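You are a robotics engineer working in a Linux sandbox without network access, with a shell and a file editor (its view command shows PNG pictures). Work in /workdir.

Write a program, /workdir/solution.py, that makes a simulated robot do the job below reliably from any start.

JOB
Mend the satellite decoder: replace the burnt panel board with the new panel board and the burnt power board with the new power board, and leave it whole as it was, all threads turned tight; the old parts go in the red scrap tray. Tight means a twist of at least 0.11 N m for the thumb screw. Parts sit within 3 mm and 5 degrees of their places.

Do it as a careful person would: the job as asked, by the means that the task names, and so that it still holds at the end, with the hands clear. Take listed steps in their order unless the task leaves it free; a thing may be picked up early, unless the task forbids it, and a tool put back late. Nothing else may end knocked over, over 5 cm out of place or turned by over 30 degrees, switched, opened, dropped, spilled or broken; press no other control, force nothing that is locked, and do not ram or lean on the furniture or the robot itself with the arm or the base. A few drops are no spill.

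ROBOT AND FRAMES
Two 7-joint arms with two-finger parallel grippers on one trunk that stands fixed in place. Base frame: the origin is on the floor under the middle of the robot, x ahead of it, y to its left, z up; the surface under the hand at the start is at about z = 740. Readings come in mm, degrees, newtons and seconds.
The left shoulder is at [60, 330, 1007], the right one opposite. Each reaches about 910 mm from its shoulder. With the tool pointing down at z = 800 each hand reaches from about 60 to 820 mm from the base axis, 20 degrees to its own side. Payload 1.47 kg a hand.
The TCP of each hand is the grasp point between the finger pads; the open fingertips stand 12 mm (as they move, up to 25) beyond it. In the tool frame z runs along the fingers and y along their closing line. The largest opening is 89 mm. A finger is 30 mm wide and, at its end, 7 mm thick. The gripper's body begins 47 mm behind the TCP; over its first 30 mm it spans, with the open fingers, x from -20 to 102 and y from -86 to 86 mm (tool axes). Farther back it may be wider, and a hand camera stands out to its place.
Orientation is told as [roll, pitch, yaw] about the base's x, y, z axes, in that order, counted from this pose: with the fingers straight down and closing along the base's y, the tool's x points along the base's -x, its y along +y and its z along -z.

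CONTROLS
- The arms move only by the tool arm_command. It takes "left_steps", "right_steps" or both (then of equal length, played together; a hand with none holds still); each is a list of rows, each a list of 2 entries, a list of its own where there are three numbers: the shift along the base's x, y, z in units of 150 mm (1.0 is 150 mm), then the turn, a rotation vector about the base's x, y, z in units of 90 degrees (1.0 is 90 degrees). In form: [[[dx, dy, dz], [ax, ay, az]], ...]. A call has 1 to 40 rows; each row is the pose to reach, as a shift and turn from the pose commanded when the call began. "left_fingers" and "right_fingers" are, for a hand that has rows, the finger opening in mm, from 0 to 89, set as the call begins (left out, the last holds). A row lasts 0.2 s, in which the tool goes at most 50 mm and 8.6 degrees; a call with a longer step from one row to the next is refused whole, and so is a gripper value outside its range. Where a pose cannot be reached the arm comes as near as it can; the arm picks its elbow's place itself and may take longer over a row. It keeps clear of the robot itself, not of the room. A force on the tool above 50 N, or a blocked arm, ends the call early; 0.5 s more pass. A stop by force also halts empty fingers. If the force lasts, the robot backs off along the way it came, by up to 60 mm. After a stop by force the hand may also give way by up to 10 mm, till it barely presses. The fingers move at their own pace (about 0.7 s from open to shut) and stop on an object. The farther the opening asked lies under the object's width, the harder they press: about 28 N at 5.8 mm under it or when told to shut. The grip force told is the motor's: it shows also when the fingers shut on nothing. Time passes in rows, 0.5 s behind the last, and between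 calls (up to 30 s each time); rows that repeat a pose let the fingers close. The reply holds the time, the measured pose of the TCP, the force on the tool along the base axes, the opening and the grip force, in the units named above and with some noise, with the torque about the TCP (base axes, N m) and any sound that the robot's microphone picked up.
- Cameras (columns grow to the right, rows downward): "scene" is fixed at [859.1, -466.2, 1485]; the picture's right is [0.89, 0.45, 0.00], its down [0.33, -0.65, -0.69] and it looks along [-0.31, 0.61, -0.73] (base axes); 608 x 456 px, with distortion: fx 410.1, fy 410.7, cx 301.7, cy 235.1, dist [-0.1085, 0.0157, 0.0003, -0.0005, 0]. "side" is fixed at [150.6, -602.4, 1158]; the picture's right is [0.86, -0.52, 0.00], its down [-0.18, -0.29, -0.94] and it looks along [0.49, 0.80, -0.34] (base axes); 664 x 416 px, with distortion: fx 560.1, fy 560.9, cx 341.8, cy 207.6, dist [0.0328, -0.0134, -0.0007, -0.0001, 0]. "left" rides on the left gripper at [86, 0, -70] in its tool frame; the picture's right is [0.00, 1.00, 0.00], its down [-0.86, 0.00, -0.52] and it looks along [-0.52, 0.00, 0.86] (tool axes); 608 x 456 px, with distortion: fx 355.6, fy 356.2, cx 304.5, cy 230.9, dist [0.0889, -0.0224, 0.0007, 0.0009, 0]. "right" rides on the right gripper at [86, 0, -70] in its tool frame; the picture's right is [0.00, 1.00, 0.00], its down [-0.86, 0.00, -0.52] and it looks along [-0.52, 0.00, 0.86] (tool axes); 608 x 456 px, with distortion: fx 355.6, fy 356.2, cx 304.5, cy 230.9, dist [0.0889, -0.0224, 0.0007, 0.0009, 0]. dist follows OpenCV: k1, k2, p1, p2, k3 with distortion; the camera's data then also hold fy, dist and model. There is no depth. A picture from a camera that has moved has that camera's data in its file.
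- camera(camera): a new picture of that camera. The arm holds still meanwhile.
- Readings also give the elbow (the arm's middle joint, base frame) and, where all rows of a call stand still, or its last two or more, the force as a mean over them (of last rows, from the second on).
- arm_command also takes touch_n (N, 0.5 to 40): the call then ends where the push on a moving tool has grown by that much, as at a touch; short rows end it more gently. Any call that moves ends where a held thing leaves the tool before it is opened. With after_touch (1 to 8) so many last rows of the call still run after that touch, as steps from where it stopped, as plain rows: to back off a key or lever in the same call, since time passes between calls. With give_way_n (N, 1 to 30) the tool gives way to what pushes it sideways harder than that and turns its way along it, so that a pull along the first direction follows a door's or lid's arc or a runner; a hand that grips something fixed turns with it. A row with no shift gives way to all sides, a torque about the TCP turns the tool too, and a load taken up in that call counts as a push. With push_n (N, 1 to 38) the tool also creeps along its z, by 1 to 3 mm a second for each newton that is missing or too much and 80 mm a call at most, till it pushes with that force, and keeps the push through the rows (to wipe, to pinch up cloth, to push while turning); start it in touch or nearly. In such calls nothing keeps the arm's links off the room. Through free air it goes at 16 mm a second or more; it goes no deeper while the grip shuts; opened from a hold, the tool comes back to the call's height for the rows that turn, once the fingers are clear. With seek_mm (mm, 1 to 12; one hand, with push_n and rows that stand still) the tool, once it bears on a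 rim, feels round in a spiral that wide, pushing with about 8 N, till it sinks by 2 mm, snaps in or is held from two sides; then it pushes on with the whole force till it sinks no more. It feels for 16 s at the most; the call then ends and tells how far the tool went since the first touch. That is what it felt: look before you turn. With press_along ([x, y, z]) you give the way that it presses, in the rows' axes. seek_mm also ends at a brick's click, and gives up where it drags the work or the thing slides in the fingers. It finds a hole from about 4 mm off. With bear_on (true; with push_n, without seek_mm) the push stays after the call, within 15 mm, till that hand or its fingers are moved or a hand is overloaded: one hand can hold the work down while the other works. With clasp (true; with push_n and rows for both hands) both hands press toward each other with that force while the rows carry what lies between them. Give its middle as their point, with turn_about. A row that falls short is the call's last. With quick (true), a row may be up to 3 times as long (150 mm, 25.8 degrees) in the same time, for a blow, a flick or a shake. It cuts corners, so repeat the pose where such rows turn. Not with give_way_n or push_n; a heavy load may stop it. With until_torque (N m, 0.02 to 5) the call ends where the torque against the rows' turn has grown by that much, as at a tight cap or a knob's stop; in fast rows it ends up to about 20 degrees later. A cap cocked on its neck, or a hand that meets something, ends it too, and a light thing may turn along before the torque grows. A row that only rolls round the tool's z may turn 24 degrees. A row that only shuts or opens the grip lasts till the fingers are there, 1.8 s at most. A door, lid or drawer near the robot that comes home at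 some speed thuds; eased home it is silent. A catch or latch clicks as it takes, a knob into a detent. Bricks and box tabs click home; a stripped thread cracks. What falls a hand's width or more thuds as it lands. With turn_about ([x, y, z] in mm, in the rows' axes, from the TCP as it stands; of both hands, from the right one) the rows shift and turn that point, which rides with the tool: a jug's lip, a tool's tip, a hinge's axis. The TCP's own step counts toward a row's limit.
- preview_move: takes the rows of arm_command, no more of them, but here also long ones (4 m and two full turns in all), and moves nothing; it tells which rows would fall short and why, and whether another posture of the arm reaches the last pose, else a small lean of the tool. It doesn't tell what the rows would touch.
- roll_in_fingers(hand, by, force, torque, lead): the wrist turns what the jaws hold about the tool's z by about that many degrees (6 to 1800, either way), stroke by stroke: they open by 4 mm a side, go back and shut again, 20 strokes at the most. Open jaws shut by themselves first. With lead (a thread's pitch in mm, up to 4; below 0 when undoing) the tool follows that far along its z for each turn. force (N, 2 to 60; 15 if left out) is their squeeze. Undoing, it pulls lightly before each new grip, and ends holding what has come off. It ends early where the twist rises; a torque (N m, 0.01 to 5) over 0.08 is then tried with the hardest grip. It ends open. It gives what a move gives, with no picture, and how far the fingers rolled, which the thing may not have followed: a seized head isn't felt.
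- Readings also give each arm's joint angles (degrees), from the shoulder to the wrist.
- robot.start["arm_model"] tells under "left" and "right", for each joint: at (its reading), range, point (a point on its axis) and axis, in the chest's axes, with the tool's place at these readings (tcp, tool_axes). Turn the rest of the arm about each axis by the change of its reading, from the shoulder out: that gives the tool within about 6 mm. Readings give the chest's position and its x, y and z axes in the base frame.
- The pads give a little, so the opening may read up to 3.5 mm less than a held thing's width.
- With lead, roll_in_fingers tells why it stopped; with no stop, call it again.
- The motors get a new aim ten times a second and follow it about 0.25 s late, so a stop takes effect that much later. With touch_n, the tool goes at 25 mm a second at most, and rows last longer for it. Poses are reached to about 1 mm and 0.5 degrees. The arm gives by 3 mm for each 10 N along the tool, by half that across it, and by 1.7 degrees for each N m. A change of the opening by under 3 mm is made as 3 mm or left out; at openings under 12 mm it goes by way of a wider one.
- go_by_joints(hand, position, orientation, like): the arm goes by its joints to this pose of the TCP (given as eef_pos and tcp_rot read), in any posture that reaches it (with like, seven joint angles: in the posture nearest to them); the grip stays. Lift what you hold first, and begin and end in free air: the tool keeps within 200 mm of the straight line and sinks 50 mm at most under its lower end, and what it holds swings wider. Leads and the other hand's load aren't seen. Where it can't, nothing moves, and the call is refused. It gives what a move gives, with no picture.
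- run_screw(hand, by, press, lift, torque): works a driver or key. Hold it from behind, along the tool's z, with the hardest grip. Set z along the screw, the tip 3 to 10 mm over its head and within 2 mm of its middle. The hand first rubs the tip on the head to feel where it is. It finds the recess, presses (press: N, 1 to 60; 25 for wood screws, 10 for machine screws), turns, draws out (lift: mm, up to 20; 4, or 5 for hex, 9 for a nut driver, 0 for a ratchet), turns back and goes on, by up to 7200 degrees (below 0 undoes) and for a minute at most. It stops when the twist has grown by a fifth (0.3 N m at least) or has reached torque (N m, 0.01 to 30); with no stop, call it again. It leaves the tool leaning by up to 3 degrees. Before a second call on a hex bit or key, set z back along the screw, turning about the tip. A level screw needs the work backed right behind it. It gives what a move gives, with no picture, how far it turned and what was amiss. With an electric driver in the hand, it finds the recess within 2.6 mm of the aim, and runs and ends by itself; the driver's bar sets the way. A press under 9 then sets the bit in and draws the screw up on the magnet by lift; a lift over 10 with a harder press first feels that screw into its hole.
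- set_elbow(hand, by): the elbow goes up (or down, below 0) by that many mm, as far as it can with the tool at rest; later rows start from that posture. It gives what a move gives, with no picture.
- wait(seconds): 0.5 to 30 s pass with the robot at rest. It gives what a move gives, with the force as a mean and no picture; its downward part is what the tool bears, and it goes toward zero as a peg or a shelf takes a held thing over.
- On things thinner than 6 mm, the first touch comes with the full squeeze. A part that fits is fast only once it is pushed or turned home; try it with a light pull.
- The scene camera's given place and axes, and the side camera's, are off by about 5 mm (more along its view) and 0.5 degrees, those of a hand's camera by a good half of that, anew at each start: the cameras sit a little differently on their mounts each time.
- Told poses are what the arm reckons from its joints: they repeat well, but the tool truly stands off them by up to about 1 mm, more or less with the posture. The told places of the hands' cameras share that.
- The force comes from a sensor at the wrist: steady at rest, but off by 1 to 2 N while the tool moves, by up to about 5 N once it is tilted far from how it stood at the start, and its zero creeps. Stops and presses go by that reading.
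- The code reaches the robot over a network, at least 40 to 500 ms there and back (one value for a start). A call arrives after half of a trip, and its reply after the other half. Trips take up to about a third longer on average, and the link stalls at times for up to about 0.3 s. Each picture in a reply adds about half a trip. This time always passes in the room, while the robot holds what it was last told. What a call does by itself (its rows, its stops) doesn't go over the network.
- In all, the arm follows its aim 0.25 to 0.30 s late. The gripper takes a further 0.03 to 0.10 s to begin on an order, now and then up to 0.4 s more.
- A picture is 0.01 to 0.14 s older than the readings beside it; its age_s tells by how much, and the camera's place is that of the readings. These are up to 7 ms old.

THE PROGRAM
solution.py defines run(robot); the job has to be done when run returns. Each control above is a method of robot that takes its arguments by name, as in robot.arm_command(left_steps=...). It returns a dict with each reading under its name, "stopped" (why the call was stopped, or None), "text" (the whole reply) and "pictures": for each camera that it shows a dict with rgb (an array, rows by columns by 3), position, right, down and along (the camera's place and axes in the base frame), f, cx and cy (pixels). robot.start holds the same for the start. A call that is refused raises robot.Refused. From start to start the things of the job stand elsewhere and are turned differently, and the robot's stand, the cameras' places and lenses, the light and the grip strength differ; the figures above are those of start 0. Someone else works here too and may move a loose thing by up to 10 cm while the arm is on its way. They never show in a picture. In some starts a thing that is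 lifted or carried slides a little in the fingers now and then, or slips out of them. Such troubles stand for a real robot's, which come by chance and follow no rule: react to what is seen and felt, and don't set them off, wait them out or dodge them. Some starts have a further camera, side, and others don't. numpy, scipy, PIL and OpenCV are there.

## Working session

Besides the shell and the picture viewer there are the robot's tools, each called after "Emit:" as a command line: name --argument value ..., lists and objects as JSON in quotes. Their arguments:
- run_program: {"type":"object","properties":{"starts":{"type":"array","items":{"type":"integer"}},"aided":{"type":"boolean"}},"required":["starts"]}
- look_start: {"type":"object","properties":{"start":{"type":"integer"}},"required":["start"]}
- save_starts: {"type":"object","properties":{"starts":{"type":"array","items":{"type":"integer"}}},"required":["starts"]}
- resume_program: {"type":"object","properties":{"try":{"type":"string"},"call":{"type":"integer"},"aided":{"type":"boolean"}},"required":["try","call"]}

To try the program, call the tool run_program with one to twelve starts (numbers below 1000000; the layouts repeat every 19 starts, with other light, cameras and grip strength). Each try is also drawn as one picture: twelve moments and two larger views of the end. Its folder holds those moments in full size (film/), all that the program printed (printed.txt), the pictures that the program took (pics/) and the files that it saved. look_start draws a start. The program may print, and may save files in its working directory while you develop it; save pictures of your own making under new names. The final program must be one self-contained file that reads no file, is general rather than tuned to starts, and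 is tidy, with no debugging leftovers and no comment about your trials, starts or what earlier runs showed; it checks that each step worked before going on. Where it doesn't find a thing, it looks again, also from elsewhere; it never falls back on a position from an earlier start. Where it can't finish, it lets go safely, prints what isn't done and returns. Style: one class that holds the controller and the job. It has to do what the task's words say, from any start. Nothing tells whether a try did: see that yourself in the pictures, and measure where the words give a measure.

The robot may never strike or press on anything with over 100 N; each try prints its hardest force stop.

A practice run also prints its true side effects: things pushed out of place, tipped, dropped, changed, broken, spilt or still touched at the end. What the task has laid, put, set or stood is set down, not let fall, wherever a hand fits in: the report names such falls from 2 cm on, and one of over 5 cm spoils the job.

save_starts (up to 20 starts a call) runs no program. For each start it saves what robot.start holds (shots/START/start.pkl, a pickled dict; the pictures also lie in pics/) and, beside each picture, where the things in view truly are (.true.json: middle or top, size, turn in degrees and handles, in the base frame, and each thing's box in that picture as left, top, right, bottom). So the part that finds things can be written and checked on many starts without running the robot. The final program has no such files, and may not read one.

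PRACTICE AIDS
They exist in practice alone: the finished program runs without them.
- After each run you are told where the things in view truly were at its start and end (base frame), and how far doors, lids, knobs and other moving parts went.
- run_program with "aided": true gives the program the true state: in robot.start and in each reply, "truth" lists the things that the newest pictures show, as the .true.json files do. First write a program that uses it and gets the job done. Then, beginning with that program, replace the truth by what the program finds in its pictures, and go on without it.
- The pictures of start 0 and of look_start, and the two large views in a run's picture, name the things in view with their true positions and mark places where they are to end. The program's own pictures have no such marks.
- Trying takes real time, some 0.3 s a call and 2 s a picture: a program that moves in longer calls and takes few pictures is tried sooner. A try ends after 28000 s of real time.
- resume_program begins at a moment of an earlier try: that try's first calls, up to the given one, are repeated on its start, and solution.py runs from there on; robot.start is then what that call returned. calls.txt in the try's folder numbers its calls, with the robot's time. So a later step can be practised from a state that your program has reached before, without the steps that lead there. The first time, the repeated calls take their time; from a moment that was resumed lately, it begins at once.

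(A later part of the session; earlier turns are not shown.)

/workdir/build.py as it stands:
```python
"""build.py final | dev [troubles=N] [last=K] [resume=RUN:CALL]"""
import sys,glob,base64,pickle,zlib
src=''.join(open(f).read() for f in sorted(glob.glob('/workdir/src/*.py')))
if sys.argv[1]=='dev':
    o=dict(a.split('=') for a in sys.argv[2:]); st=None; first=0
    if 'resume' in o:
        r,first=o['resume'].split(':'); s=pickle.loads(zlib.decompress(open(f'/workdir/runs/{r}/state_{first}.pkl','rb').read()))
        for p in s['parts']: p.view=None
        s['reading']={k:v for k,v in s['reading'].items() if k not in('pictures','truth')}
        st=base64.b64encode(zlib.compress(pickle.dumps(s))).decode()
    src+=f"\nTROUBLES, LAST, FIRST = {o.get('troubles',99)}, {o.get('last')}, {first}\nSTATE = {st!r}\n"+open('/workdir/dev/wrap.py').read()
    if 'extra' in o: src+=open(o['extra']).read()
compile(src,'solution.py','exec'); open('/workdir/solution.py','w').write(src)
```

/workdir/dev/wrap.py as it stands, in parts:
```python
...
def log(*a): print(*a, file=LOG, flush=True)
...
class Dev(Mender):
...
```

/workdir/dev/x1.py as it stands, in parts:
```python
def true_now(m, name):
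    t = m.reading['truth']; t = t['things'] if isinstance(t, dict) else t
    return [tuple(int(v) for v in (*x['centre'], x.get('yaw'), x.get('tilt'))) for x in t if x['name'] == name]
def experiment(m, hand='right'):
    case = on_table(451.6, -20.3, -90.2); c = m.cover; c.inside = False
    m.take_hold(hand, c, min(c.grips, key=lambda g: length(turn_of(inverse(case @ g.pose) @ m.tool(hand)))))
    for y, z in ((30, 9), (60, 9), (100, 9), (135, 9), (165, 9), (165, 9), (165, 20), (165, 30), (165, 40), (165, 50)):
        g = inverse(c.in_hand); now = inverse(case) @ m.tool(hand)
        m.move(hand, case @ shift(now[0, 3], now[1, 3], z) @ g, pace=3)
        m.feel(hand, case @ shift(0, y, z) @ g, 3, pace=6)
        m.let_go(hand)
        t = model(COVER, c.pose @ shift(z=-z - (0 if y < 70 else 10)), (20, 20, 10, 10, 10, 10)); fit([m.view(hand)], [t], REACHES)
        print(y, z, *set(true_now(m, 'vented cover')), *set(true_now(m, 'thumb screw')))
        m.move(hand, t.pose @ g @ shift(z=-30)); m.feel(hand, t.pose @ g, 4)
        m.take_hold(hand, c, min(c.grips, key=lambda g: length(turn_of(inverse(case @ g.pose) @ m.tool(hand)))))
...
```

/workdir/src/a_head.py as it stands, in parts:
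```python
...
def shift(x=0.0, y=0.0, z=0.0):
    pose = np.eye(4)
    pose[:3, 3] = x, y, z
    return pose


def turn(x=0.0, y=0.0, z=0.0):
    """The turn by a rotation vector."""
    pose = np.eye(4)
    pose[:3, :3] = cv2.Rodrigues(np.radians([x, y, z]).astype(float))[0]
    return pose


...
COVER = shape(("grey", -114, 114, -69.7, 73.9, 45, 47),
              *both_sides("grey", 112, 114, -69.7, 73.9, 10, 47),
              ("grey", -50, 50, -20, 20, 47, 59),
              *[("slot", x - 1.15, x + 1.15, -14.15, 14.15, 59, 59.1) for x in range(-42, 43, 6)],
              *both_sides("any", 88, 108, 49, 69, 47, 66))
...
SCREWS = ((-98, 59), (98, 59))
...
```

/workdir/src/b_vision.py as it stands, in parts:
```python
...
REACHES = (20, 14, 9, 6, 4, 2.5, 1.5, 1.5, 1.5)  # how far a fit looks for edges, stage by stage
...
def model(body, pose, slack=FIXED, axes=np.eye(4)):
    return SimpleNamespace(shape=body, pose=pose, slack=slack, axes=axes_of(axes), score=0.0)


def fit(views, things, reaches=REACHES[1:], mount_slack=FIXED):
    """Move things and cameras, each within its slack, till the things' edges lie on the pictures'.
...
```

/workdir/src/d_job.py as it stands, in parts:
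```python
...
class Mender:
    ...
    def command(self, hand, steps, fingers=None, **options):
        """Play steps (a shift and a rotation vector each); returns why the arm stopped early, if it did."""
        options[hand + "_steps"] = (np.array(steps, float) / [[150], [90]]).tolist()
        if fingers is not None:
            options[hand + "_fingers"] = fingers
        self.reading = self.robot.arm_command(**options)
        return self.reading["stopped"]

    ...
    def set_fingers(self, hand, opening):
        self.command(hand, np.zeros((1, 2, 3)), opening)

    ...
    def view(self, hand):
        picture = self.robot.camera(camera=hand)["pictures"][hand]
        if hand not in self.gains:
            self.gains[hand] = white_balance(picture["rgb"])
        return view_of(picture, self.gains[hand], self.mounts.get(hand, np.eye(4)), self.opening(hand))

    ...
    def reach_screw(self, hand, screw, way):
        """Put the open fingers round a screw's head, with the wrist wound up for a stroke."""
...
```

Emit:
resume_program --try "019_start7" --call 89 --aided true

```text
start 7: the program ran to its end; ended at 279 s after 9 calls; force stops 0; side effects: sat cover is still touched; picture: runs/021_start7/film.png
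truly, at the start (base frame, mm): decoder base middle [576.0, 83.0, 763.0], turned -94.0 degrees; new power board middle [662.0, 350.0, 752.0], turned -29.0 degrees; new panel board middle [313.0, 256.0, 744.0], turned -28.0 degrees; vented cover middle [577.0, 83.0, 774.0], turned -94.0 degrees; thumb screw middle [640.0, 177.0, 789.0], turned -94.0 degrees; thumb screw middle [627.0, -19.0, 789.0], turned -94.0 degrees; red scrap tray top [650.0, -260.0, 744.0], turned -90.0 degrees
truly, at the end (base frame, mm): decoder base middle [452.0, -20.0, 763.0], turned -90.0 degrees; new power board middle [662.0, 350.0, 752.0], turned -29.0 degrees; new panel board middle [313.0, 256.0, 744.0], turned -28.0 degrees; vented cover middle [464.0, -21.0, 774.0], turned -90.0 degrees; thumb screw middle [522.0, 78.0, 790.0], turned -67.0 degrees; thumb screw middle [522.0, -118.0, 791.0], turned -68.0 degrees; red scrap tray top [650.0, -260.0, 744.0], turned -90.0 degrees; scrap tray middle [650.0, -260.0, 754.0], turned -90.0 degrees; decoder leaflet middle [843.0, 115.0, 873.0], turned -86.0 degrees
30 9 (484, -21, 774, -90, 1) (540, 77, 790, -52, 1) (539, -119, 790, -50, 1)
Trying to x: the right hand has no proper hold of the cover
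stopped
clock 278.5 calls 50
```

```bash
cd /workdir && python - <<'E'
s=open('dev/x1.py').read()
s=s.replace("t = model(COVER, c.pose @ shift(z=-z - (0 if y < 70 else 10)), (20, 20, 10, 10, 10, 10)); fit([m.view(hand)], [t], REACHES)","v = true_now(m, 'vented cover')[0]; t = model(COVER, shift(*v[:3]) @ turn(z=v[3]) @ turn(x=-v[4]) @ shift(0, -2, -34))")
open('dev/x1.py','w').write(s)
E
python build.py dev troubles=0 resume=019_start7:41 extra=dev/x1.py
```

```text
(no output)
```

Emit:
resume_program --try "019_start7" --call 89 --aided true

```text
start 7: the program ran to its end; ended at 400 s after 71 calls; force stops 0; side effects: sat cover is still touched; picture: runs/022_start7/film.png
truly, at the start (base frame, mm): decoder base middle [576.0, 83.0, 763.0], turned -94.0 degrees; new power board middle [662.0, 350.0, 752.0], turned -29.0 degrees; new panel board middle [313.0, 256.0, 744.0], turned -28.0 degrees; vented cover middle [577.0, 83.0, 774.0], turned -94.0 degrees; thumb screw middle [640.0, 177.0, 789.0], turned -94.0 degrees; thumb screw middle [627.0, -19.0, 789.0], turned -94.0 degrees; red scrap tray top [650.0, -260.0, 744.0], turned -90.0 degrees
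truly, at the end (base frame, mm): decoder base middle [453.0, -21.0, 763.0], turned -90.0 degrees; new power board middle [662.0, 350.0, 752.0], turned -29.0 degrees; new panel board middle [313.0, 256.0, 744.0], turned -28.0 degrees; vented cover middle [619.0, -21.0, 765.0], turned -90.0 degrees; link plug middle [418.0, -61.0, 773.0], turned -90.0 degrees; thumb screw middle [675.0, 77.0, 779.0], turned -53.0 degrees; thumb screw middle [679.0, -82.0, 748.0], turned -109.0 degrees; burnt panel board middle [402.0, -20.0, 765.0], turned -90.0 degrees; burnt power board middle [469.0, 34.0, 766.0], turned -90.0 degrees; red scrap tray top [650.0, -260.0, 744.0], turned -90.0 degrees; scrap tray middle [650.0, -260.0, 754.0], turned -90.0 degrees; decoder leaflet middle [843.0, 115.0, 873.0], turned -86.0 degrees
30 9 (484, -21, 774, -90, 1) (540, 77, 790, -52, 1) (539, -119, 790, -50, 1)
60 9 (513, -22, 776, -91, 9) (572, 76, 782, -53, 9) (571, -119, 782, -51, 9)
100 9 (552, -21, 771, -90, 6) (674, -123, 747, -68, 60) (612, 77, 781, -53, 6)
135 9 (588, -21, 770, -90, 4) (674, -123, 747, -68, 60) (647, 78, 780, -53, 4)
165 9 (618, -22, 764, -90, 0) (679, -82, 748, -109, 90) (676, 76, 779, -53, 0)
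165 9 (618, -20, 764, -90, 0) (679, -82, 748, -109, 90) (674, 79, 779, -52, 0)
165 20 (619, -22, 764, -91, 0) (679, -82, 748, -109, 90) (676, 76, 779, -53, 0)
165 30 (618, -21, 764, -91, 0) (675, 77, 779, -53, 0) (679, -82, 748, -109, 90)
165 40 (617, -20, 764, -91, 0) (675, 78, 779, -53, 0) (679, -82, 748, -109, 90)
165 50 (619, -21, 764, -90, 0) (675, 77, 779, -53, 0) (679, -82, 748, -109, 90)
The decoder is mended.
clock 400.1 calls 112
```

```bash
cd /workdir
cat > dev/x2.py <<'E'

def true_now(m, name):
    t = m.reading['truth']; t = t['things'] if isinstance(t, dict) else t
    return [tuple(int(v) for v in (*x['centre'], x.get('yaw'), x.get('tilt'))) for x in t if x['name'] == name]
def experiment(m, hand='right'):
    m.reach_screw(hand, SCREWS[1], -1); m.set_fingers(hand, 0); out = []
    for i in range(12):
        m.command(hand, [((0, 0, 0), (0, 0, -(0 if i == 0 else 1.5 if i < 6 else 4)))] * 4)
        s = min(true_now(m, 'thumb screw'), key=lambda s: s[1], default=[0] * 5)
        out.append(f"{s[3]}:{m.reading[hand + '_wrist_torque'][2]:.2f}")
    log('TORQUE', m.reading[hand + '_grasp_force'], *out); m.set_fingers(hand, 28)
_steps = Dev.steps
Dev.steps = lambda s: _steps(s)[:-2] + [('x', experiment, s)] + _steps(s)[-2:]
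E
python build.py dev troubles=3 extra=dev/x2.py
```

```text
(no output)
```

Emit:
run_program --starts '[9,10,11,12,13,14,15,16]' --aided true

```text
start 9: the program ran to its end; ended at 800 s after 336 calls; force stops 0; side effects: none; picture: runs/023_start9/film.png
truly, at the start (base frame, mm): decoder base middle [515.0, -5.0, 763.0], turned -76.0 degrees; new power board middle [507.0, 449.0, 752.0], turned 38.0 degrees; new panel board middle [444.0, 244.0, 745.0], turned -25.0 degrees; vented cover middle [515.0, -5.0, 774.0], turned -76.0 degrees; thumb screw middle [547.0, 103.0, 789.0], turned -76.0 degrees; thumb screw middle [594.0, -87.0, 789.0], turned -76.0 degrees; red scrap tray top [650.0, -310.0, 744.0], turned -90.0 degrees; scrap tray middle [650.0, -310.0, 754.0], turned -90.0 degrees
truly, at the end (base frame, mm): decoder base middle [516.0, -6.0, 763.0], turned -76.0 degrees; new power board middle [519.0, 52.0, 766.0], turned -76.0 degrees; new panel board middle [466.0, -17.0, 765.0], turned -76.0 degrees; vented cover middle [517.0, -6.0, 774.0], turned -76.0 degrees; thumb screw middle [549.0, 103.0, 789.0], turned -70.0 degrees; thumb screw middle [595.0, -87.0, 789.0], turned -68.0 degrees; burnt panel board middle [602.0, -290.0, 748.0], turned -89.0 degrees; burnt power board middle [680.0, -260.0, 756.0], turned -90.0 degrees; red scrap tray top [650.0, -310.0, 744.0], turned -90.0 degrees; scrap tray middle [650.0, -310.0, 754.0], turned -90.0 degrees
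The decoder is mended.
clock 800.1 calls 336

start 10: the program ran to its end; ended at 836 s after 358 calls; force stops 0; side effects: none; picture: runs/023_start10/film.png
truly, at the start (base frame, mm): decoder base middle [604.0, 33.0, 763.0], turned -49.0 degrees; new power board middle [450.0, 481.0, 752.0], turned 42.0 degrees; new panel board middle [419.0, 274.0, 744.0], turned 156.0 degrees; vented cover middle [604.0, 33.0, 774.0], turned -49.0 degrees; thumb screw middle [583.0, 144.0, 789.0], turned -49.0 degrees; thumb screw middle [711.0, -4.0, 789.0], turned -49.0 degrees; red scrap tray top [700.0, -260.0, 744.0], turned -90.0 degrees
truly, at the end (base frame, mm): decoder base middle [604.0, 32.0, 763.0], turned -49.0 degrees; new power board middle [580.0, 84.0, 766.0], turned -49.0 degrees; new panel board middle [565.0, -2.0, 765.0], turned -49.0 degrees; vented cover middle [604.0, 32.0, 774.0], turned -49.0 degrees; thumb screw middle [583.0, 144.0, 789.0], turned -46.0 degrees; thumb screw middle [711.0, -5.0, 789.0], turned -49.0 degrees; burnt panel board middle [650.0, -240.0, 748.0], turned -92.0 degrees; burnt power board middle [730.0, -239.0, 756.0], turned -90.0 degrees; red scrap tray top [700.0, -260.0, 744.0], turned -90.0 degrees; control board middle [440.0, -645.0, 756.0], turned -90.0 degrees; scrap tray middle [700.0, -260.0, 754.0], turned -90.0 degrees
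Trying to fit the new panel board: stopped in row 2 (left hand): the arm was blocked (forearm on something outside); the commanded pose is now the measured one
The decoder is mended.
clock 835.8 calls 358

start 11: the program ran to its end; ended at 760 s after 338 calls; force stops 0; side effects: none; picture: runs/023_start11/film.png
truly, at the start (base frame, mm): decoder base middle [567.0, 87.0, 763.0], turned -63.0 degrees; new power board middle [471.0, 303.0, 752.0], turned 156.0 degrees; new panel board middle [627.0, 281.0, 744.0], turned 9.0 degrees; vented cover middle [567.0, 87.0, 774.0], turned -63.0 degrees; thumb screw middle [574.0, 200.0, 789.0], turned -63.0 degrees; thumb screw middle [662.0, 26.0, 789.0], turned -63.0 degrees; red scrap tray top [700.0, -210.0, 744.0], turned -90.0 degrees; scrap tray middle [700.0, -210.0, 754.0], turned -90.0 degrees
truly, at the end (base frame, mm): decoder base middle [566.0, 88.0, 763.0], turned -63.0 degrees; new power board middle [557.0, 144.0, 766.0], turned -63.0 degrees; new panel board middle [521.0, 64.0, 765.0], turned -63.0 degrees; vented cover middle [568.0, 88.0, 774.0], turned -63.0 degrees; thumb screw middle [573.0, 201.0, 789.0], turned -54.0 degrees; thumb screw middle [662.0, 27.0, 789.0], turned -59.0 degrees; burnt panel board middle [654.0, -189.0, 748.0], turned -91.0 degrees; burnt power board middle [730.0, -260.0, 756.0], turned -90.0 degrees; red scrap tray top [700.0, -210.0, 744.0], turned -90.0 degrees; control board middle [440.0, -595.0, 756.0], turned -90.0 degrees
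The decoder is mended.
clock 759.7 calls 338

start 12: the program ran to its end; ended at 363 s after 143 calls; force stops 0; side effects: none; picture: runs/023_start12/film.png
truly, at the start (base frame, mm): decoder base middle [656.0, 67.0, 763.0], turned -81.0 degrees; new power board middle [724.0, 311.0, 752.0], turned -109.0 degrees; new panel board middle [630.0, 520.0, 744.0], turned 80.0 degrees; vented cover middle [657.0, 67.0, 774.0], turned -81.0 degrees; thumb screw middle [698.0, 173.0, 789.0], turned -81.0 degrees; thumb screw middle [728.0, -21.0, 789.0], turned -81.0 degrees; red scrap tray top [700.0, -210.0, 744.0], turned -90.0 degrees
truly, at the end (base frame, mm): decoder base middle [453.0, -19.0, 763.0], turned -90.0 degrees; new power board middle [724.0, 311.0, 752.0], turned -109.0 degrees; new panel board middle [630.0, 520.0, 744.0], turned 80.0 degrees; vented cover middle [455.0, -18.0, 774.0], turned -90.0 degrees; thumb screw middle [511.0, 79.0, 794.0], turned -54.0 degrees; thumb screw middle [511.0, -116.0, 794.0], turned -136.0 degrees; red scrap tray top [700.0, -210.0, 744.0], turned -90.0 degrees; scrap tray middle [700.0, -210.0, 754.0], turned -90.0 degrees
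Trying to take the cover off: stopped in row 6 (right hand): the held thing left the tool; the commanded pose is now the measured one
Trying to take the cover off: a screw still holds the cover
Trying to take the cover off: the decoder is not where it was
Trying to take the cover off: the decoder is not where it was
stopped
clock 362.9 calls 143

start 13: the program ran to its end; ended at 773 s after 366 calls; force stops 0; side effects: none; picture: runs/023_start13/film.png
truly, at the start (base frame, mm): decoder base middle [563.0, 55.0, 763.0], turned -135.0 degrees; new power board middle [641.0, 292.0, 752.0], turned -7.0 degrees; new panel board middle [591.0, 509.0, 744.0], turned -121.0 degrees; vented cover middle [563.0, 54.0, 774.0], turned -135.0 degrees; thumb screw middle [673.0, 84.0, 789.0], turned -135.0 degrees; thumb screw middle [535.0, -56.0, 789.0], turned -135.0 degrees; red scrap tray top [650.0, -210.0, 744.0], turned -90.0 degrees; scrap tray middle [650.0, -210.0, 754.0], turned -90.0 degrees
truly, at the end (base frame, mm): decoder base middle [565.0, 57.0, 763.0], turned -135.0 degrees; new power board middle [615.0, 84.0, 766.0], turned -135.0 degrees; new panel board middle [528.0, 93.0, 765.0], turned -135.0 degrees; vented cover middle [565.0, 55.0, 774.0], turned -135.0 degrees; thumb screw middle [675.0, 85.0, 789.0], turned -129.0 degrees; thumb screw middle [536.0, -53.0, 789.0], turned -126.0 degrees; burnt panel board middle [602.0, -231.0, 748.0], turned -91.0 degrees; burnt power board middle [680.0, -260.0, 756.0], turned -90.0 degrees; red scrap tray top [650.0, -210.0, 744.0], turned -90.0 degrees; control board middle [390.0, -595.0, 756.0], turned -90.0 degrees; scrap tray middle [650.0, -210.0, 754.0], turned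 -90.0 degrees; fence unit panel middle [565.0, -650.0, 766.0], turned -90.0 degrees
Trying to tighten thumb screw 1: the screw has not come tight
The decoder is mended.
clock 772.9 calls 366

start 14: the program ran to its end; ended at 607 s after 307 calls; force stops 0; side effects: none; picture: runs/023_start14/film.png
truly, at the start (base frame, mm): decoder base middle [575.0, 34.0, 763.0], turned -76.0 degrees; new power board middle [506.0, 463.0, 752.0], turned 149.0 degrees; new panel board middle [366.0, 250.0, 744.0], turned 64.0 degrees; vented cover middle [576.0, 34.0, 774.0], turned -76.0 degrees; thumb screw middle [607.0, 143.0, 789.0], turned -76.0 degrees; thumb screw middle [655.0, -47.0, 789.0], turned -76.0 degrees; red scrap tray top [650.0, -260.0, 744.0], turned -90.0 degrees; scrap tray middle [650.0, -260.0, 754.0], turned -90.0 degrees
truly, at the end (base frame, mm): decoder base middle [452.0, -21.0, 763.0], turned -90.0 degrees; new power board middle [470.0, 33.0, 766.0], turned -90.0 degrees; new panel board middle [401.0, -21.0, 765.0], turned -90.0 degrees; vented cover middle [454.0, -22.0, 773.0], turned -90.0 degrees; thumb screw middle [510.0, 77.0, 794.0], turned -52.0 degrees; thumb screw middle [510.0, -119.0, 794.0], turned -48.0 degrees; burnt panel board middle [603.0, -281.0, 748.0], turned -90.0 degrees; burnt power board middle [679.0, -281.0, 756.0], turned -90.0 degrees; red scrap tray top [650.0, -260.0, 744.0], turned -90.0 degrees; decoder leaflet middle [818.0, 126.0, 873.0], turned -91.0 degrees; scrap tray middle [650.0, -260.0, 754.0], turned -90.0 degrees
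Trying to put the cover back: the right arm cannot reach its goal
Trying to put the cover back: stopped in row 4 (right hand): the held thing left the tool; the commanded pose is now the measured one
Trying to put the cover back: the decoder is not where it was
Trying to put the cover back: the right arm cannot reach its goal
stopped
clock 606.5 calls 307

start 15: the program ran to its end; ended at 550 s after 246 calls; force stops 0; side effects: sat link is still touched; picture: runs/023_start15/film.png
truly, at the start (base frame, mm): decoder base middle [588.0, 8.0, 763.0], turned -85.0 degrees; new power board middle [644.0, 185.0, 752.0], turned 11.0 degrees; new panel board middle [493.0, 323.0, 748.0], turned -170.0 degrees; vented cover middle [589.0, 9.0, 774.0], turned -85.0 degrees; thumb screw middle [638.0, 111.0, 789.0], turned -85.0 degrees; thumb screw middle [654.0, -85.0, 789.0], turned -85.0 degrees; red scrap tray top [650.0, -260.0, 744.0], turned -90.0 degrees; scrap tray middle [650.0, -260.0, 754.0], turned -90.0 degrees
truly, at the end (base frame, mm): decoder base middle [468.0, -101.0, 778.0], turned -85.0 degrees; new power board middle [644.0, 185.0, 752.0], turned 11.0 degrees; new panel board middle [419.0, -105.0, 788.0], turned -85.0 degrees; vented cover middle [347.0, -332.0, 764.0], turned -90.0 degrees; link plug middle [467.0, -141.0, 938.0], turned -85.0 degrees; thumb screw middle [404.0, -234.0, 779.0], turned -53.0 degrees; thumb screw middle [404.0, -429.0, 779.0], turned -50.0 degrees; burnt panel board middle [606.0, -282.0, 748.0], turned -96.0 degrees; burnt power board middle [481.0, -45.0, 775.0], turned -85.0 degrees; red scrap tray top [650.0, -260.0, 744.0], turned -90.0 degrees; scrap tray middle [650.0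, -260.0, 754.0], turned -90.0 degrees
Trying to put the link plug back: the decoder is not where it was
Trying to put the link plug back: the decoder is not where it was
Trying to draw the hands clear: row 7 steps farther than a row can; nothing moved
Trying to put the link plug back: the link plug is not where it was
stopped
clock 548.8 calls 246

start 16: the program ran to its end; ended at 616 s after 311 calls; force stops 0; side effects: none; picture: runs/023_start16/film.png
truly, at the start (base frame, mm): decoder base middle [627.0, 30.0, 763.0], turned -75.0 degrees; new power board middle [650.0, 356.0, 752.0], turned 173.0 degrees; new panel board middle [604.0, 240.0, 744.0], turned 137.0 degrees; vented cover middle [628.0, 30.0, 774.0], turned -75.0 degrees; thumb screw middle [657.0, 139.0, 789.0], turned -75.0 degrees; thumb screw middle [709.0, -50.0, 789.0], turned -75.0 degrees; red scrap tray top [650.0, -260.0, 744.0], turned -90.0 degrees; scrap tray middle [650.0, -260.0, 754.0], turned -90.0 degrees
truly, at the end (base frame, mm): decoder base middle [451.0, -25.0, 763.0], turned -90.0 degrees; new power board middle [469.0, 30.0, 766.0], turned -90.0 degrees; new panel board middle [400.0, -24.0, 765.0], turned -90.0 degrees; vented cover middle [452.0, -25.0, 773.0], turned -90.0 degrees; thumb screw middle [510.0, 73.0, 794.0], turned -52.0 degrees; thumb screw middle [508.0, -123.0, 794.0], turned -50.0 degrees; burnt panel board middle [604.0, -242.0, 748.0], turned -90.0 degrees; burnt power board middle [680.0, -281.0, 756.0], turned -90.0 degrees; red scrap tray top [650.0, -260.0, 744.0], turned -90.0 degrees; scrap tray middle [650.0, -260.0, 754.0], turned -90.0 degrees; control board middle [390.0, -645.0, 756.0], turned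 -90.0 degrees
Trying to put the cover back: the cover does not sit right
Trying to put the cover back: the right arm cannot reach its goal
Trying to put the cover back: the right arm cannot reach its goal
Trying to put the cover back: the right arm cannot reach its goal
stopped
clock 615.8 calls 311
```

```bash
cd /workdir; grep TORQUE runs/023*/log.txt | cut -c6-; grep -n '!!!!!' runs/023*/log.txt | cut -c6-120; echo; dev/lg 023_start15 170 215 "T (burnt|new|red|scrap|control|fence|thumb|vented)|swing|rise|look"
```

```text
023_start10/log.txt:TORQUE 28.4 -82:-0.04 -82:0.01 -82:0.01 -82:-0.02 -83:0.02 -83:0.00 -83:0.05 -83:0.05 -85:0.07 -88:0.05 -89:0.07 -89:0.04
023_start11/log.txt:TORQUE 28.2 -79:-0.01 -79:0.04 -79:-0.01 -79:0.05 -79:0.05 -79:0.02 -80:0.01 -82:0.08 -85:0.07 -87:0.10 -87:0.05 -87:0.06
023_start13/log.txt:TORQUE 25.9 -75:-0.01 -75:0.01 -75:0.03 -75:0.07 -75:0.06 -76:0.05 -77:0.07 -80:0.06 -80:0.05 -81:0.08 -81:0.06 -81:0.06
023_start9/log.txt:TORQUE 28.0 -77:0.03 -77:0.02 -77:-0.02 -77:0.04 -77:0.04 -77:0.05 -78:0.06 -80:0.07 -80:0.08 -81:0.07 -81:0.07 -81:0.06
023_start10/log.txt:260:!!!!! 145 RuntimeError('stopped in row 2 (left hand): the arm was blocked (forearm on somet
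023_start12/log.txt:159:!!!!! 90 RuntimeError('stopped in row 6 (right hand): the held thing left the tool; the com
023_start12/log.txt:185:!!!!! 104 RuntimeError('a screw still holds the cover')
023_start12/log.txt:214:!!!!! 124 RuntimeError('the decoder is not where it was')
023_start12/log.txt:245:!!!!! 143 RuntimeError('the decoder is not where it was')
023_start13/log.txt:525:!!!!! 285 RuntimeError('the screw has not come tight')
023_start14/log.txt:442:!!!!! 249 RuntimeError('the right arm cannot reach its goal')
023_start14/log.txt:465:!!!!! 262 RuntimeError('stopped in row 4 (right hand): the held thing left the tool; the co
023_start14/log.txt:522:!!!!! 289 RuntimeError('the decoder is not where it was')
023_start14/log.txt:545:!!!!! 307 RuntimeError('the right arm cannot reach its goal')
023_start15/log.txt:345:!!!!! 191 RuntimeError('the decoder is not where it was')
023_start15/log.txt:458:!!!!! 239 RuntimeError('the decoder is not where it was')
023_start15/log.txt:465:!!!!! 243 Refused('row 7 steps farther than a row can; nothing moved')
023_start15/log.txt:474:!!!!! 246 RuntimeError('the link plug is not where it was')
023_start16/log.txt:481:!!!!! 269 RuntimeError('the cover does not sit right')
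023_start16/log.txt:501:!!!!! 285 RuntimeError('the right arm cannot reach its goal')
023_start16/log.txt:518:!!!!! 298 RuntimeError('the right arm cannot reach its goal')
023_start16/log.txt:535:!!!!! 311 RuntimeError('the right arm cannot reach its goal')

 recognise link plug 3 0.94 0.00 [ 497.1 -238.8 740.5] yaw -89.2 tilt [21. 0.]
 fit confirm 1.00 [ 497.3 -239.7 740.5] yaw -89.4 tilt [21. 0.] moved [ 0.9 0.2 -0.1] [ 0. -0. -0.1]
175 t427 pick>move r 471.3 -240.2 803.3 | 0 21 -179 F 0.2 -0.4 0.0 Tz 0.03 w 35.6 0 q 4 45 
176 t430 pick>feel r 483.4 -240.0 773.1 | 0 21 -179 F 0.6 -0.3 -0.4 Tz 0.02 w 35.6 0 q -6 62 
177 t431 take_hold>set_fingers r 483.0 -240.0 773.0 | 0 21 -179 F 0.6 -0.1 -0.3 Tz 0.02 w 24.0 29 q -6 62 
178 t433 carry>move r 482.8 -239.8 809.3 | 0 21 -179 F 0.5 -0.3 0.0 Tz 0.02 w 24.0 28 q 8 40 
 T link plug [(482, -240, 782, -89, 21)]
179 t436 seat>carry r 424.8 -60.4 833.6 | 0 0 -180 F 0.0 0.4 -0.6 Tz 0.01 w 24.0 28 q 24 41 
 T link plug [(415, -61, 808, -90, 0)]
 T link plug [(414, -61, 809, -90, 0)]
 fit measure 1.00 [426.9 -60.9 798.1] yaw -89.6 tilt [ 0.1 -0.3] moved [ 0. -0.1 0.2] [-0.2 0. 0. ]
 fit measure 0.87 [448.1 -20.7 740.1] yaw -89.8 tilt [-0. -0.1] moved [ 0.6 0.6 -0.5] [-0. 0. -0.1]
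 rel [ 40.2 -21.4 57.9] yaw 0.2 tilt [ 0.1 -0.2]
183 t444 seat>move r 425.5 -60.3 814.1 | 0 0 180 F -0.1 0.3 -0.4 Tz 0.02 w 24.0 28 q 23 42 
 T link plug [(415, -60, 789, -90, 0)]
 fit measure 1.00 [428. -60.2 778.7] yaw -90.1 tilt [-0.8 0.1] moved [0. 0.6 0.4] [-0.6 -0. -0. ]
 fit measure 0.88 [448.1 -20.8 739.7] yaw -89.8 tilt [-0. -0.] moved [ 0.1 -0.1 -0.4] [ 0. 0. -0.]
 rel [ 39.4 -20.2 39. ] yaw -0.3 tilt [-0.8 0.1]
186 t448 seat>lower r 425.1 -60.8 804.5 | 0 1 -180 F 0.4 0.1 1.1 Tz 0.01 w 24.0 28 q 23 43 TOUCH
 T link plug [(415, -61, 779, -90, 1)]
187 t450 seat>lower r 424.3 -61.5 800.5 | 0 0 -180 F -0.5 -0.2 -3.4 Tz 0.02 w 24.0 28 q 22 43 TOUCH heard: snap
 T decoder base [(449, -22, 765, -90, 1)]
 T link plug [(414, -62, 775, -90, 0)]
188 t452 seat>move r 424.7 -60.4 820.6 | 0 1 -180 F 0.1 1.1 -4.3 Tz 0.0 w 24.0 27 q 23 42 
 T decoder base [(449, -21, 778, -89, 9)]
 T link plug [(415, -61, 795, -90, 1)]
189 t453 seat>move r 423.3 -61.3 812.5 | 0 1 180 F -0.5 -0.4 -3.5 Tz 0.01 w 24.0 28 q 23 43 
 T decoder base [(448, -22, 773, -90, 5)]
 T link plug [(413, -61, 787, -90, 1)]
 fit measure 0.89 [426.1 -61.5 777.3] yaw -90.1 tilt [ 0.3 -0.3] moved [ 0. -0.3 0.2] [ 0.1 -0. -0. ]
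 fit measure 0.43 [445.2 -21.2 739.9] yaw -90.5 tilt [ 0.1 -0.1] moved [ 0.4 -2.9 0.2] [ 0.1 -0. -0.6]
 rel [ 40.5 -18.7 37.4] yaw 0.3 tilt [ 0.3 -0.2]
!!!!! 191 RuntimeError('the decoder is not where it was')
===== draw the hands clear 191
192 t455 clear_hands>set_fingers l 552.8 66.8 976.1 | 0 -33 -135 F 0.2 0.5 0.7 Tz -0.07 w 88.8 0 q 0 56 
194 t462 carry>move r 423.2 -60.9 833.2 | 0 1 180 F -0.7 0.3 -3.6 Tz 0.0 w 24.0 29 q 23 42 
 T decoder base [(447, -23, 787, -89, 14)]
 T link plug [(413, -61, 807, -90, 1)]
195 t465 clear_hands>carry r 480.4 -261.1 811.1 | 0 0 -180 F -0.2 0.8 -0.1 Tz 0.01 w 24.0 28 q 11 11 heard: pop
 T decoder base [(471, -102, 777, -86, 14)]
 T link plug [(470, -261, 786, -90, 0)]
196 t468 set_down>lower r 480.7 -261.1 775.2 | 0 0 -180 F -0.4 0.7 0.9 Tz 0.01 w 24.0 28 q 10 12 TOUCH
 T link plug [(470, -261, 750, -90, 0)]
197 t470 let_go>set_fingers r 480.6 -261.1 775.2 | 0 0 -180 F -0.5 1.0 0.3 Tz 0.01 w 36.0 0 q 10 12 
 T link plug [(466, -261, 745, -90, 21)]
===== put the link plug back 199
 recognise decoder 1 0.85 0.33 [ 465.7 -108.2 747.1] yaw -85.8 tilt [-12.2 -0.9]
 recognise decoder 2 0.87 0.41 [ 464.1 -103.9 750.8] yaw -85.7 tilt [-12.4 -0.4]
 recognise link plug 3 0.93 0.00 [ 480.4 -260.3 740.5] yaw -90.1 tilt [21. 0.]
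 fit confirm 1.00 [ 480.9 -261.1 740.5] yaw -90.1 tilt [21. 0.] moved [ 0.8 0.4 -0.2] [0. 0. 0.]
209 t494 pick>move r 454.4 -261.7 802.8 | 0 21 180 F 0.0 0.1 -0.3 Tz 0.0 w 36.0 0 q 10 45 
210 t497 pick>feel r 466.1 -261.5 773.1 | 0 21 -180 F -0.3 -0.5 0.2 Tz 0.04 w 36.0 0 q 1 70 
211 t498 take_hold>set_fingers r 465.9 -261.5 773.0 | 0 21 -180 F 0.0 -0.4 0.4 Tz 0.04 w 24.0 28 q 1 70 
212 t500 carry>move r 465.8 -261.2 858.1 | 0 21 -180 F -0.1 -0.9 -0.5 Tz 0.04 w 24.0 28 q 14 15 
 T link plug [(466, -261, 831, -90, 21)]
213 t503 seat>carry r 456.7 -143.9 861.3 | 0 -12 -176 F -0.4 0.8 0.2 Tz 0.04 w 24.0 28 q 20 20 
 T link plug [(442, -145, 838, -86, 13)]
 T link plug [(442, -146, 838, -86, 13)]
 T link plug [(442, -145, 838, -86, 13)]
```

```bash
cd /workdir && X="T (burnt|new|red|scrap|control|fence|link|decoder l)|swing|rise|look"; dev/lg 023_start12 88 124 "$X|stroke|T thumb" | head -40; echo; dev/lg 023_start14 232 290 "$X" | head -64
```

```text
88 t228 take_hold>set_fingers r 451.4 -17.3 814.2 | 0 0 -90 F -0.5 -0.2 0.0 Tz 0.05 w 40.0 28 q 3 -50 
 T vented cover [(454, -19, 773, -90, 1)]
89 t230 take_cover_off>move r 451.1 -17.3 821.2 | 0 0 -90 F -0.1 0.1 -3.1 Tz 0.0 w 40.0 28 q 3 -50 
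 T vented cover [(453, -19, 781, -90, 1)]
90 t232 take_out>move r 451.8 -16.6 833.7 | 0 0 -90 F 0.1 0.1 0.1 Tz 0.0 w 0.0 23 q 4 -50 stopped in row 6 (right hand): the held thing left the tool; the commanded pose 
 T vented cover [(453, -18, 774, -90, 1)]
!!!!! 90 RuntimeError('stopped in row 6 (right hand): the held thing left the tool; the commanded pose is now the measured one')
===== draw the hands clear 90
91 t233 clear_hands>set_fingers l 472.3 392.2 1107.2 | 0 18 45 F 0.7 -0.2 -0.2 Tz -0.04 w 88.4 0 q -15 -148 
92 t234 let_go>set_fingers r 451.8 -16.6 833.7 | 0 0 -90 F -0.1 -0.1 -0.2 Tz -0.01 w 64.1 0 q 4 -50 
===== take the cover off 94
 recognise decoder 3 0.97 0.19 [452. -17.5 740. ] yaw -89.9 tilt [0. 0.]
 fit confirm 0.94 [451.7 -16.7 740.3] yaw -89.9 tilt [-0. 0.3] moved [-0.8 -0.3 0.3] [-0. 0.3 -0. ]
100 t246 pick>move r 452.2 -16.4 845.3 | 0 0 -90 F -0.1 -0.1 -0.3 Tz -0.02 w 64.1 0 q 0 -52 
101 t249 pick>feel r 452.2 -17.2 813.9 | 0 0 -90 F 0.1 -0.4 -0.3 Tz -0.01 w 64.1 0 q 0 -52 
102 t251 take_hold>set_fingers r 451.8 -17.2 813.8 | 0 0 -90 F 0.2 0.3 -0.1 Tz -0.01 w 40.0 28 q 0 -52 
 T vented cover [(454, -18, 773, -90, 1)]
103 t252 take_cover_off>move r 451.7 -17.1 820.1 | 0 0 -90 F -0.5 -0.7 -5.5 Tz 0.09 w 40.0 28 q 0 -52 
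 T decoder base [(452, -19, 764, -90, 1)]
 T vented cover [(454, -18, 780, -90, 1)]
104 t254 take_cover_off>lower r 452.5 -16.8 813.8 | 0 0 -90 F -1.3 -1.0 -0.3 Tz 0.08 w 40.0 27 q 0 -52 TOUCH
 T decoder base [(453, -19, 763, -90, 0)]
 T vented cover [(455, -18, 773, -90, 1)]
!!!!! 104 RuntimeError('a screw still holds the cover')
===== draw the hands clear 104
105 t255 clear_hands>set_fingers l 472.2 392.3 1107.2 | 0 18 45 F 0.5 0.1 -0.3 Tz -0.02 w 88.4 0 q -15 -148 
106 t256 let_go>set_fingers r 452.4 -16.8 813.8 | 0 0 -90 F -0.1 0.1 -0.3 Tz 0.0 w 63.5 0 q 0 -52 
 T vented cover [(455, -18, 774, -90, 1)]
===== take the cover off 108
 recognise decoder 3 0.95 0.19 [453.8 -17.1 740. ] yaw -89.9 tilt [0. 0.]
 fit confirm 0.95 [453.2 -18. 740.1] yaw -89.3 tilt [0. 0.] moved [ 0.9 -0.6 0.1] [0. 0. 0.6]
114 t276 reach_screw>move r 510.6 81.3 838.7 | 0 0 62 F 0.1 0.0 -0.1 Tz -0.01 w 28.4 0 q -2 159 
115 t278 reach_screw>feel r 511.3 80.8 815.8 | 0 0 62 F -0.1 -0.3 0.2 Tz -0.01 w 28.4 0 q -2 159 
121 t302 unscrew>set_fingers r 511.0 81.0 815.8 | 0 0 22 F 0.0 0.1 -0.2 Tz 0.0 w 28.1 0 q 56 -133 
 fit confirm 0.60 [452.4 -18.2 740.3] yaw -89.9 tilt [-0. -0.2] moved [ 0.2 -0.8 0.2] [-0. -0.2 -0.6]
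!!!!! 124 RuntimeError('the decoder is not where it was')
===== draw the hands clear 124

 recognise decoder 1 0.08 0.02 [149.1 440.8 740. ] yaw -79.4 tilt [0. 0.]
 recognise decoder 2 0.11 0.02 [161.4 408. 740. ] yaw -90.0 tilt [-0. 0.]
 recognise decoder 3 0.20 0.30 [777.7 39.8 734.2] yaw -98.4 tilt [-4.5 1.2]
!!!!! 249 RuntimeError('the right arm cannot reach its goal')
===== draw the hands clear 249
250 t515 clear_hands>set_fingers l 471.7 392.6 1107.5 | 0 18 45 F 0.6 0.6 0.2 Tz 0.02 w 88.7 0 q -12 -149 
251 t517 clear_hands>set_fingers r 635.6 33.4 977.7 | 0 -20 0 F -1.3 0.6 -0.2 Tz -0.04 w 88.7 0 q 0 -138 
===== put the cover back 252
 recognise decoder 2 0.96 0.39 [451.1 -21. 740. ] yaw -90.7 tilt [-0. -0.]
 recognise cover 3 1.00 0.25 [ 345.7 -330.2 730. ] yaw -90.2 tilt [0. 0.]
 fit confirm 1.00 [ 346.2 -330.1 729.9] yaw -90.2 tilt [-0.1 0.2] moved [-0.1 0.5 -0.1] [-0.1 0.2 -0. ]
259 t531 pick>move r 346.2 -331.0 834.3 | 0 0 -90 F 0.0 0.2 0.3 Tz 0.0 w 64.0 0 q -1 -90 
260 t533 pick>feel r 346.3 -330.7 803.7 | 0 0 -90 F 0.0 0.3 0.2 Tz 0.0 w 64.0 0 q 0 -90 
261 t535 take_hold>set_fingers r 346.8 -330.8 802.8 | 0 0 -90 F 0.2 0.1 0.1 Tz -0.02 w 40.1 28 q 0 -90 
 T vented cover [(349, -330, 765, -90, 0)]
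 T thumb screw [(405, -233, 780, -51, 0), (405, -428, 779, -48, 0)]
262 t536 carry>move r 346.2 -330.6 839.0 | 0 0 -90 F -0.2 0.5 -0.2 Tz 0.0 w 0.0 22 q 0 -90 stopped in row 4 (right hand): the held thing left the tool; the commanded pose
 T vented cover [(345, -331, 764, -90, 0)]
 T thumb screw [(402, -233, 779, -52, 0), (400, -429, 779, -48, 0)]
!!!!! 262 RuntimeError('stopped in row 4 (right hand): the held thing left the tool; the commanded pose is now the measured one')
===== draw the hands clear 262
263 t537 clear_hands>set_fingers l 471.8 392.1 1107.3 | 0 18 45 F 0.3 0.4 -0.1 Tz 0.03 w 88.7 0 q -12 -149 
264 t539 let_go>set_fingers r 346.2 -330.6 839.0 | 0 0 -90 F -0.1 0.3 -0.1 Tz 0.0 w 63.3 0 q 0 -90 
===== put the cover back 266
 recognise decoder 2 0.97 0.38 [451.2 -20.9 740. ] yaw -90.7 tilt [-0. 0.]
 recognise cover 3 1.00 0.24 [ 342.8 -330.3 730. ] yaw -90.6 tilt [0. 0.]
 fit confirm 1.00 [ 343.1 -330.4 730.1] yaw -90.6 tilt [-0.1 0.1] moved [0.1 0.3 0.1] [-0.1 0.1 -0. ]
274 t555 pick>move r 342.0 -331.6 835.3 | 0 0 -91 F 0.1 0.4 0.1 Tz 0.0 w 64.0 0 q 0 -90 
275 t557 pick>feel r 343.5 -330.4 802.4 | 0 0 -91 F 0.0 0.4 0.1 Tz 0.0 w 64.0 0 q 0 -90 
276 t559 take_hold>set_fingers r 343.3 -330.4 802.4 | 0 0 -91 F 0.0 0.1 0.2 Tz -0.01 w 40.1 28 q 0 -90 
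 T vented cover [(345, -331, 765, -90, 0)]
 T thumb screw [(402, -233, 780, -52, 0), (400, -429, 780, -49, 0)]
277 t561 carry>move r 343.0 -330.4 838.7 | 0 0 -91 F 0.0 0.4 -2.5 Tz 0.0 w 40.1 28 q 0 -90 
 T vented cover [(345, -331, 801, -90, 0)]
 T thumb screw [(402, -233, 816, -52, 0), (400, -429, 816, -49, 0)]
278 t565 seat>carry r 452.5 -20.6 860.8 | 0 0 -91 F 0.1 0.3 -2.4 Tz -0.01 w 40.1 27 q 21 -47 
 T vented cover [(454, -21, 817, -91, 0)]
 T thumb screw [(511, 76, 831, -52, 0), (510, -119, 831, -49, 0)]
 T vented cover [(454, -21, 817, -91, 1)]
 T thumb screw [(511, 76, 831, -52, 1), (509, -119, 831, -49, 1)]
 fit measure 0.92 [452.3 -20.9 782.3] yaw -90.8 tilt [-0.7 -0.1] moved [ 0.5 0.3 -5.4] [-0.5 -0.2 -0.2]
 fit measure 0.84 [451.7 -21.3 740. ] yaw -90.6 tilt [-0. 0.] moved [ 0.4 0.5 -0. ] [-0. 0. 0.1]
 rel [-0.4 0.6 42.3] yaw -0.2 tilt [-0.7 -0.1]
282 t571 seat>move r 453.6 -20.8 862.1 | 0 0 -91 F -0.2 0.4 -2.4 Tz -0.01 w 40.1 28 q 20 -46 
 T vented cover [(456, -21, 818, -91, 0)]
 T thumb screw [(513, 76, 833, -52, 0), (511, -120, 833, -49, 0)]
 T thumb screw [(513, 76, 834, -52, 0), (511, -120, 833, -49, 0)]
 fit measure 0.92 [454.3 -21.1 784. ] yaw -90.8 tilt [-0. -0.1] moved [-0. -0.3 0.3] [-0. -0. 0.]
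 fit measure 0.84 [451.8 -21.4 740. ] yaw -90.6 tilt [-0. 0.] moved [0. 0.1 0. ] [ 0. -0. 0.]
 rel [-0.3 2.5 44. ] yaw -0.2 tilt [-0. -0.1]
285 t577 seat>lower r 451.5 -21.5 818.0 | 1 0 -90 F -0.1 0.3 -1.7 Tz 0.0 w 40.1 28 q 20 -44 TOUCH
 T vented cover [(454, -22, 774, -90, 1)]
 T thumb screw [(510, 77, 794, -52, 0), (510, -119, 794, -48, 0)]
286 t578 let_go>set_fingers r 451.7 -21.4 818.1 | 1 0 -90 F -0.1 0.4 0.1 Tz 0.0 w 63.6 0 q 20 -44 
 T vented cover [(454, -22, 773, -90, 1)]
 fit measure 0.94 [454.1 -18.4 738.4] yaw -90.2 tilt [ 1.3 -2.2] moved [-3.4 1.5 -1.5] [ 1.1 -2.2 0.1]
 fit measure 0.51 [451.3 -21.5 740.3] yaw -90.5 tilt [-0. 0.] moved [ 0.2 -0.5 0.2] [-0. 0. 0.1]
 rel [-3.2 2.8 -1.9] yaw 0.3 tilt [ 1.4 -2.2]
!!!!! 289 RuntimeError('the decoder is not where it was')
===== draw the hands clear 289
290 t581 clear_hands>set_fingers l 541.1 134.1 953.8 | 0 -33 -120 F 0.5 0.9 -0.1 Tz 0.04 w 88.7 0 q -2 58 
```

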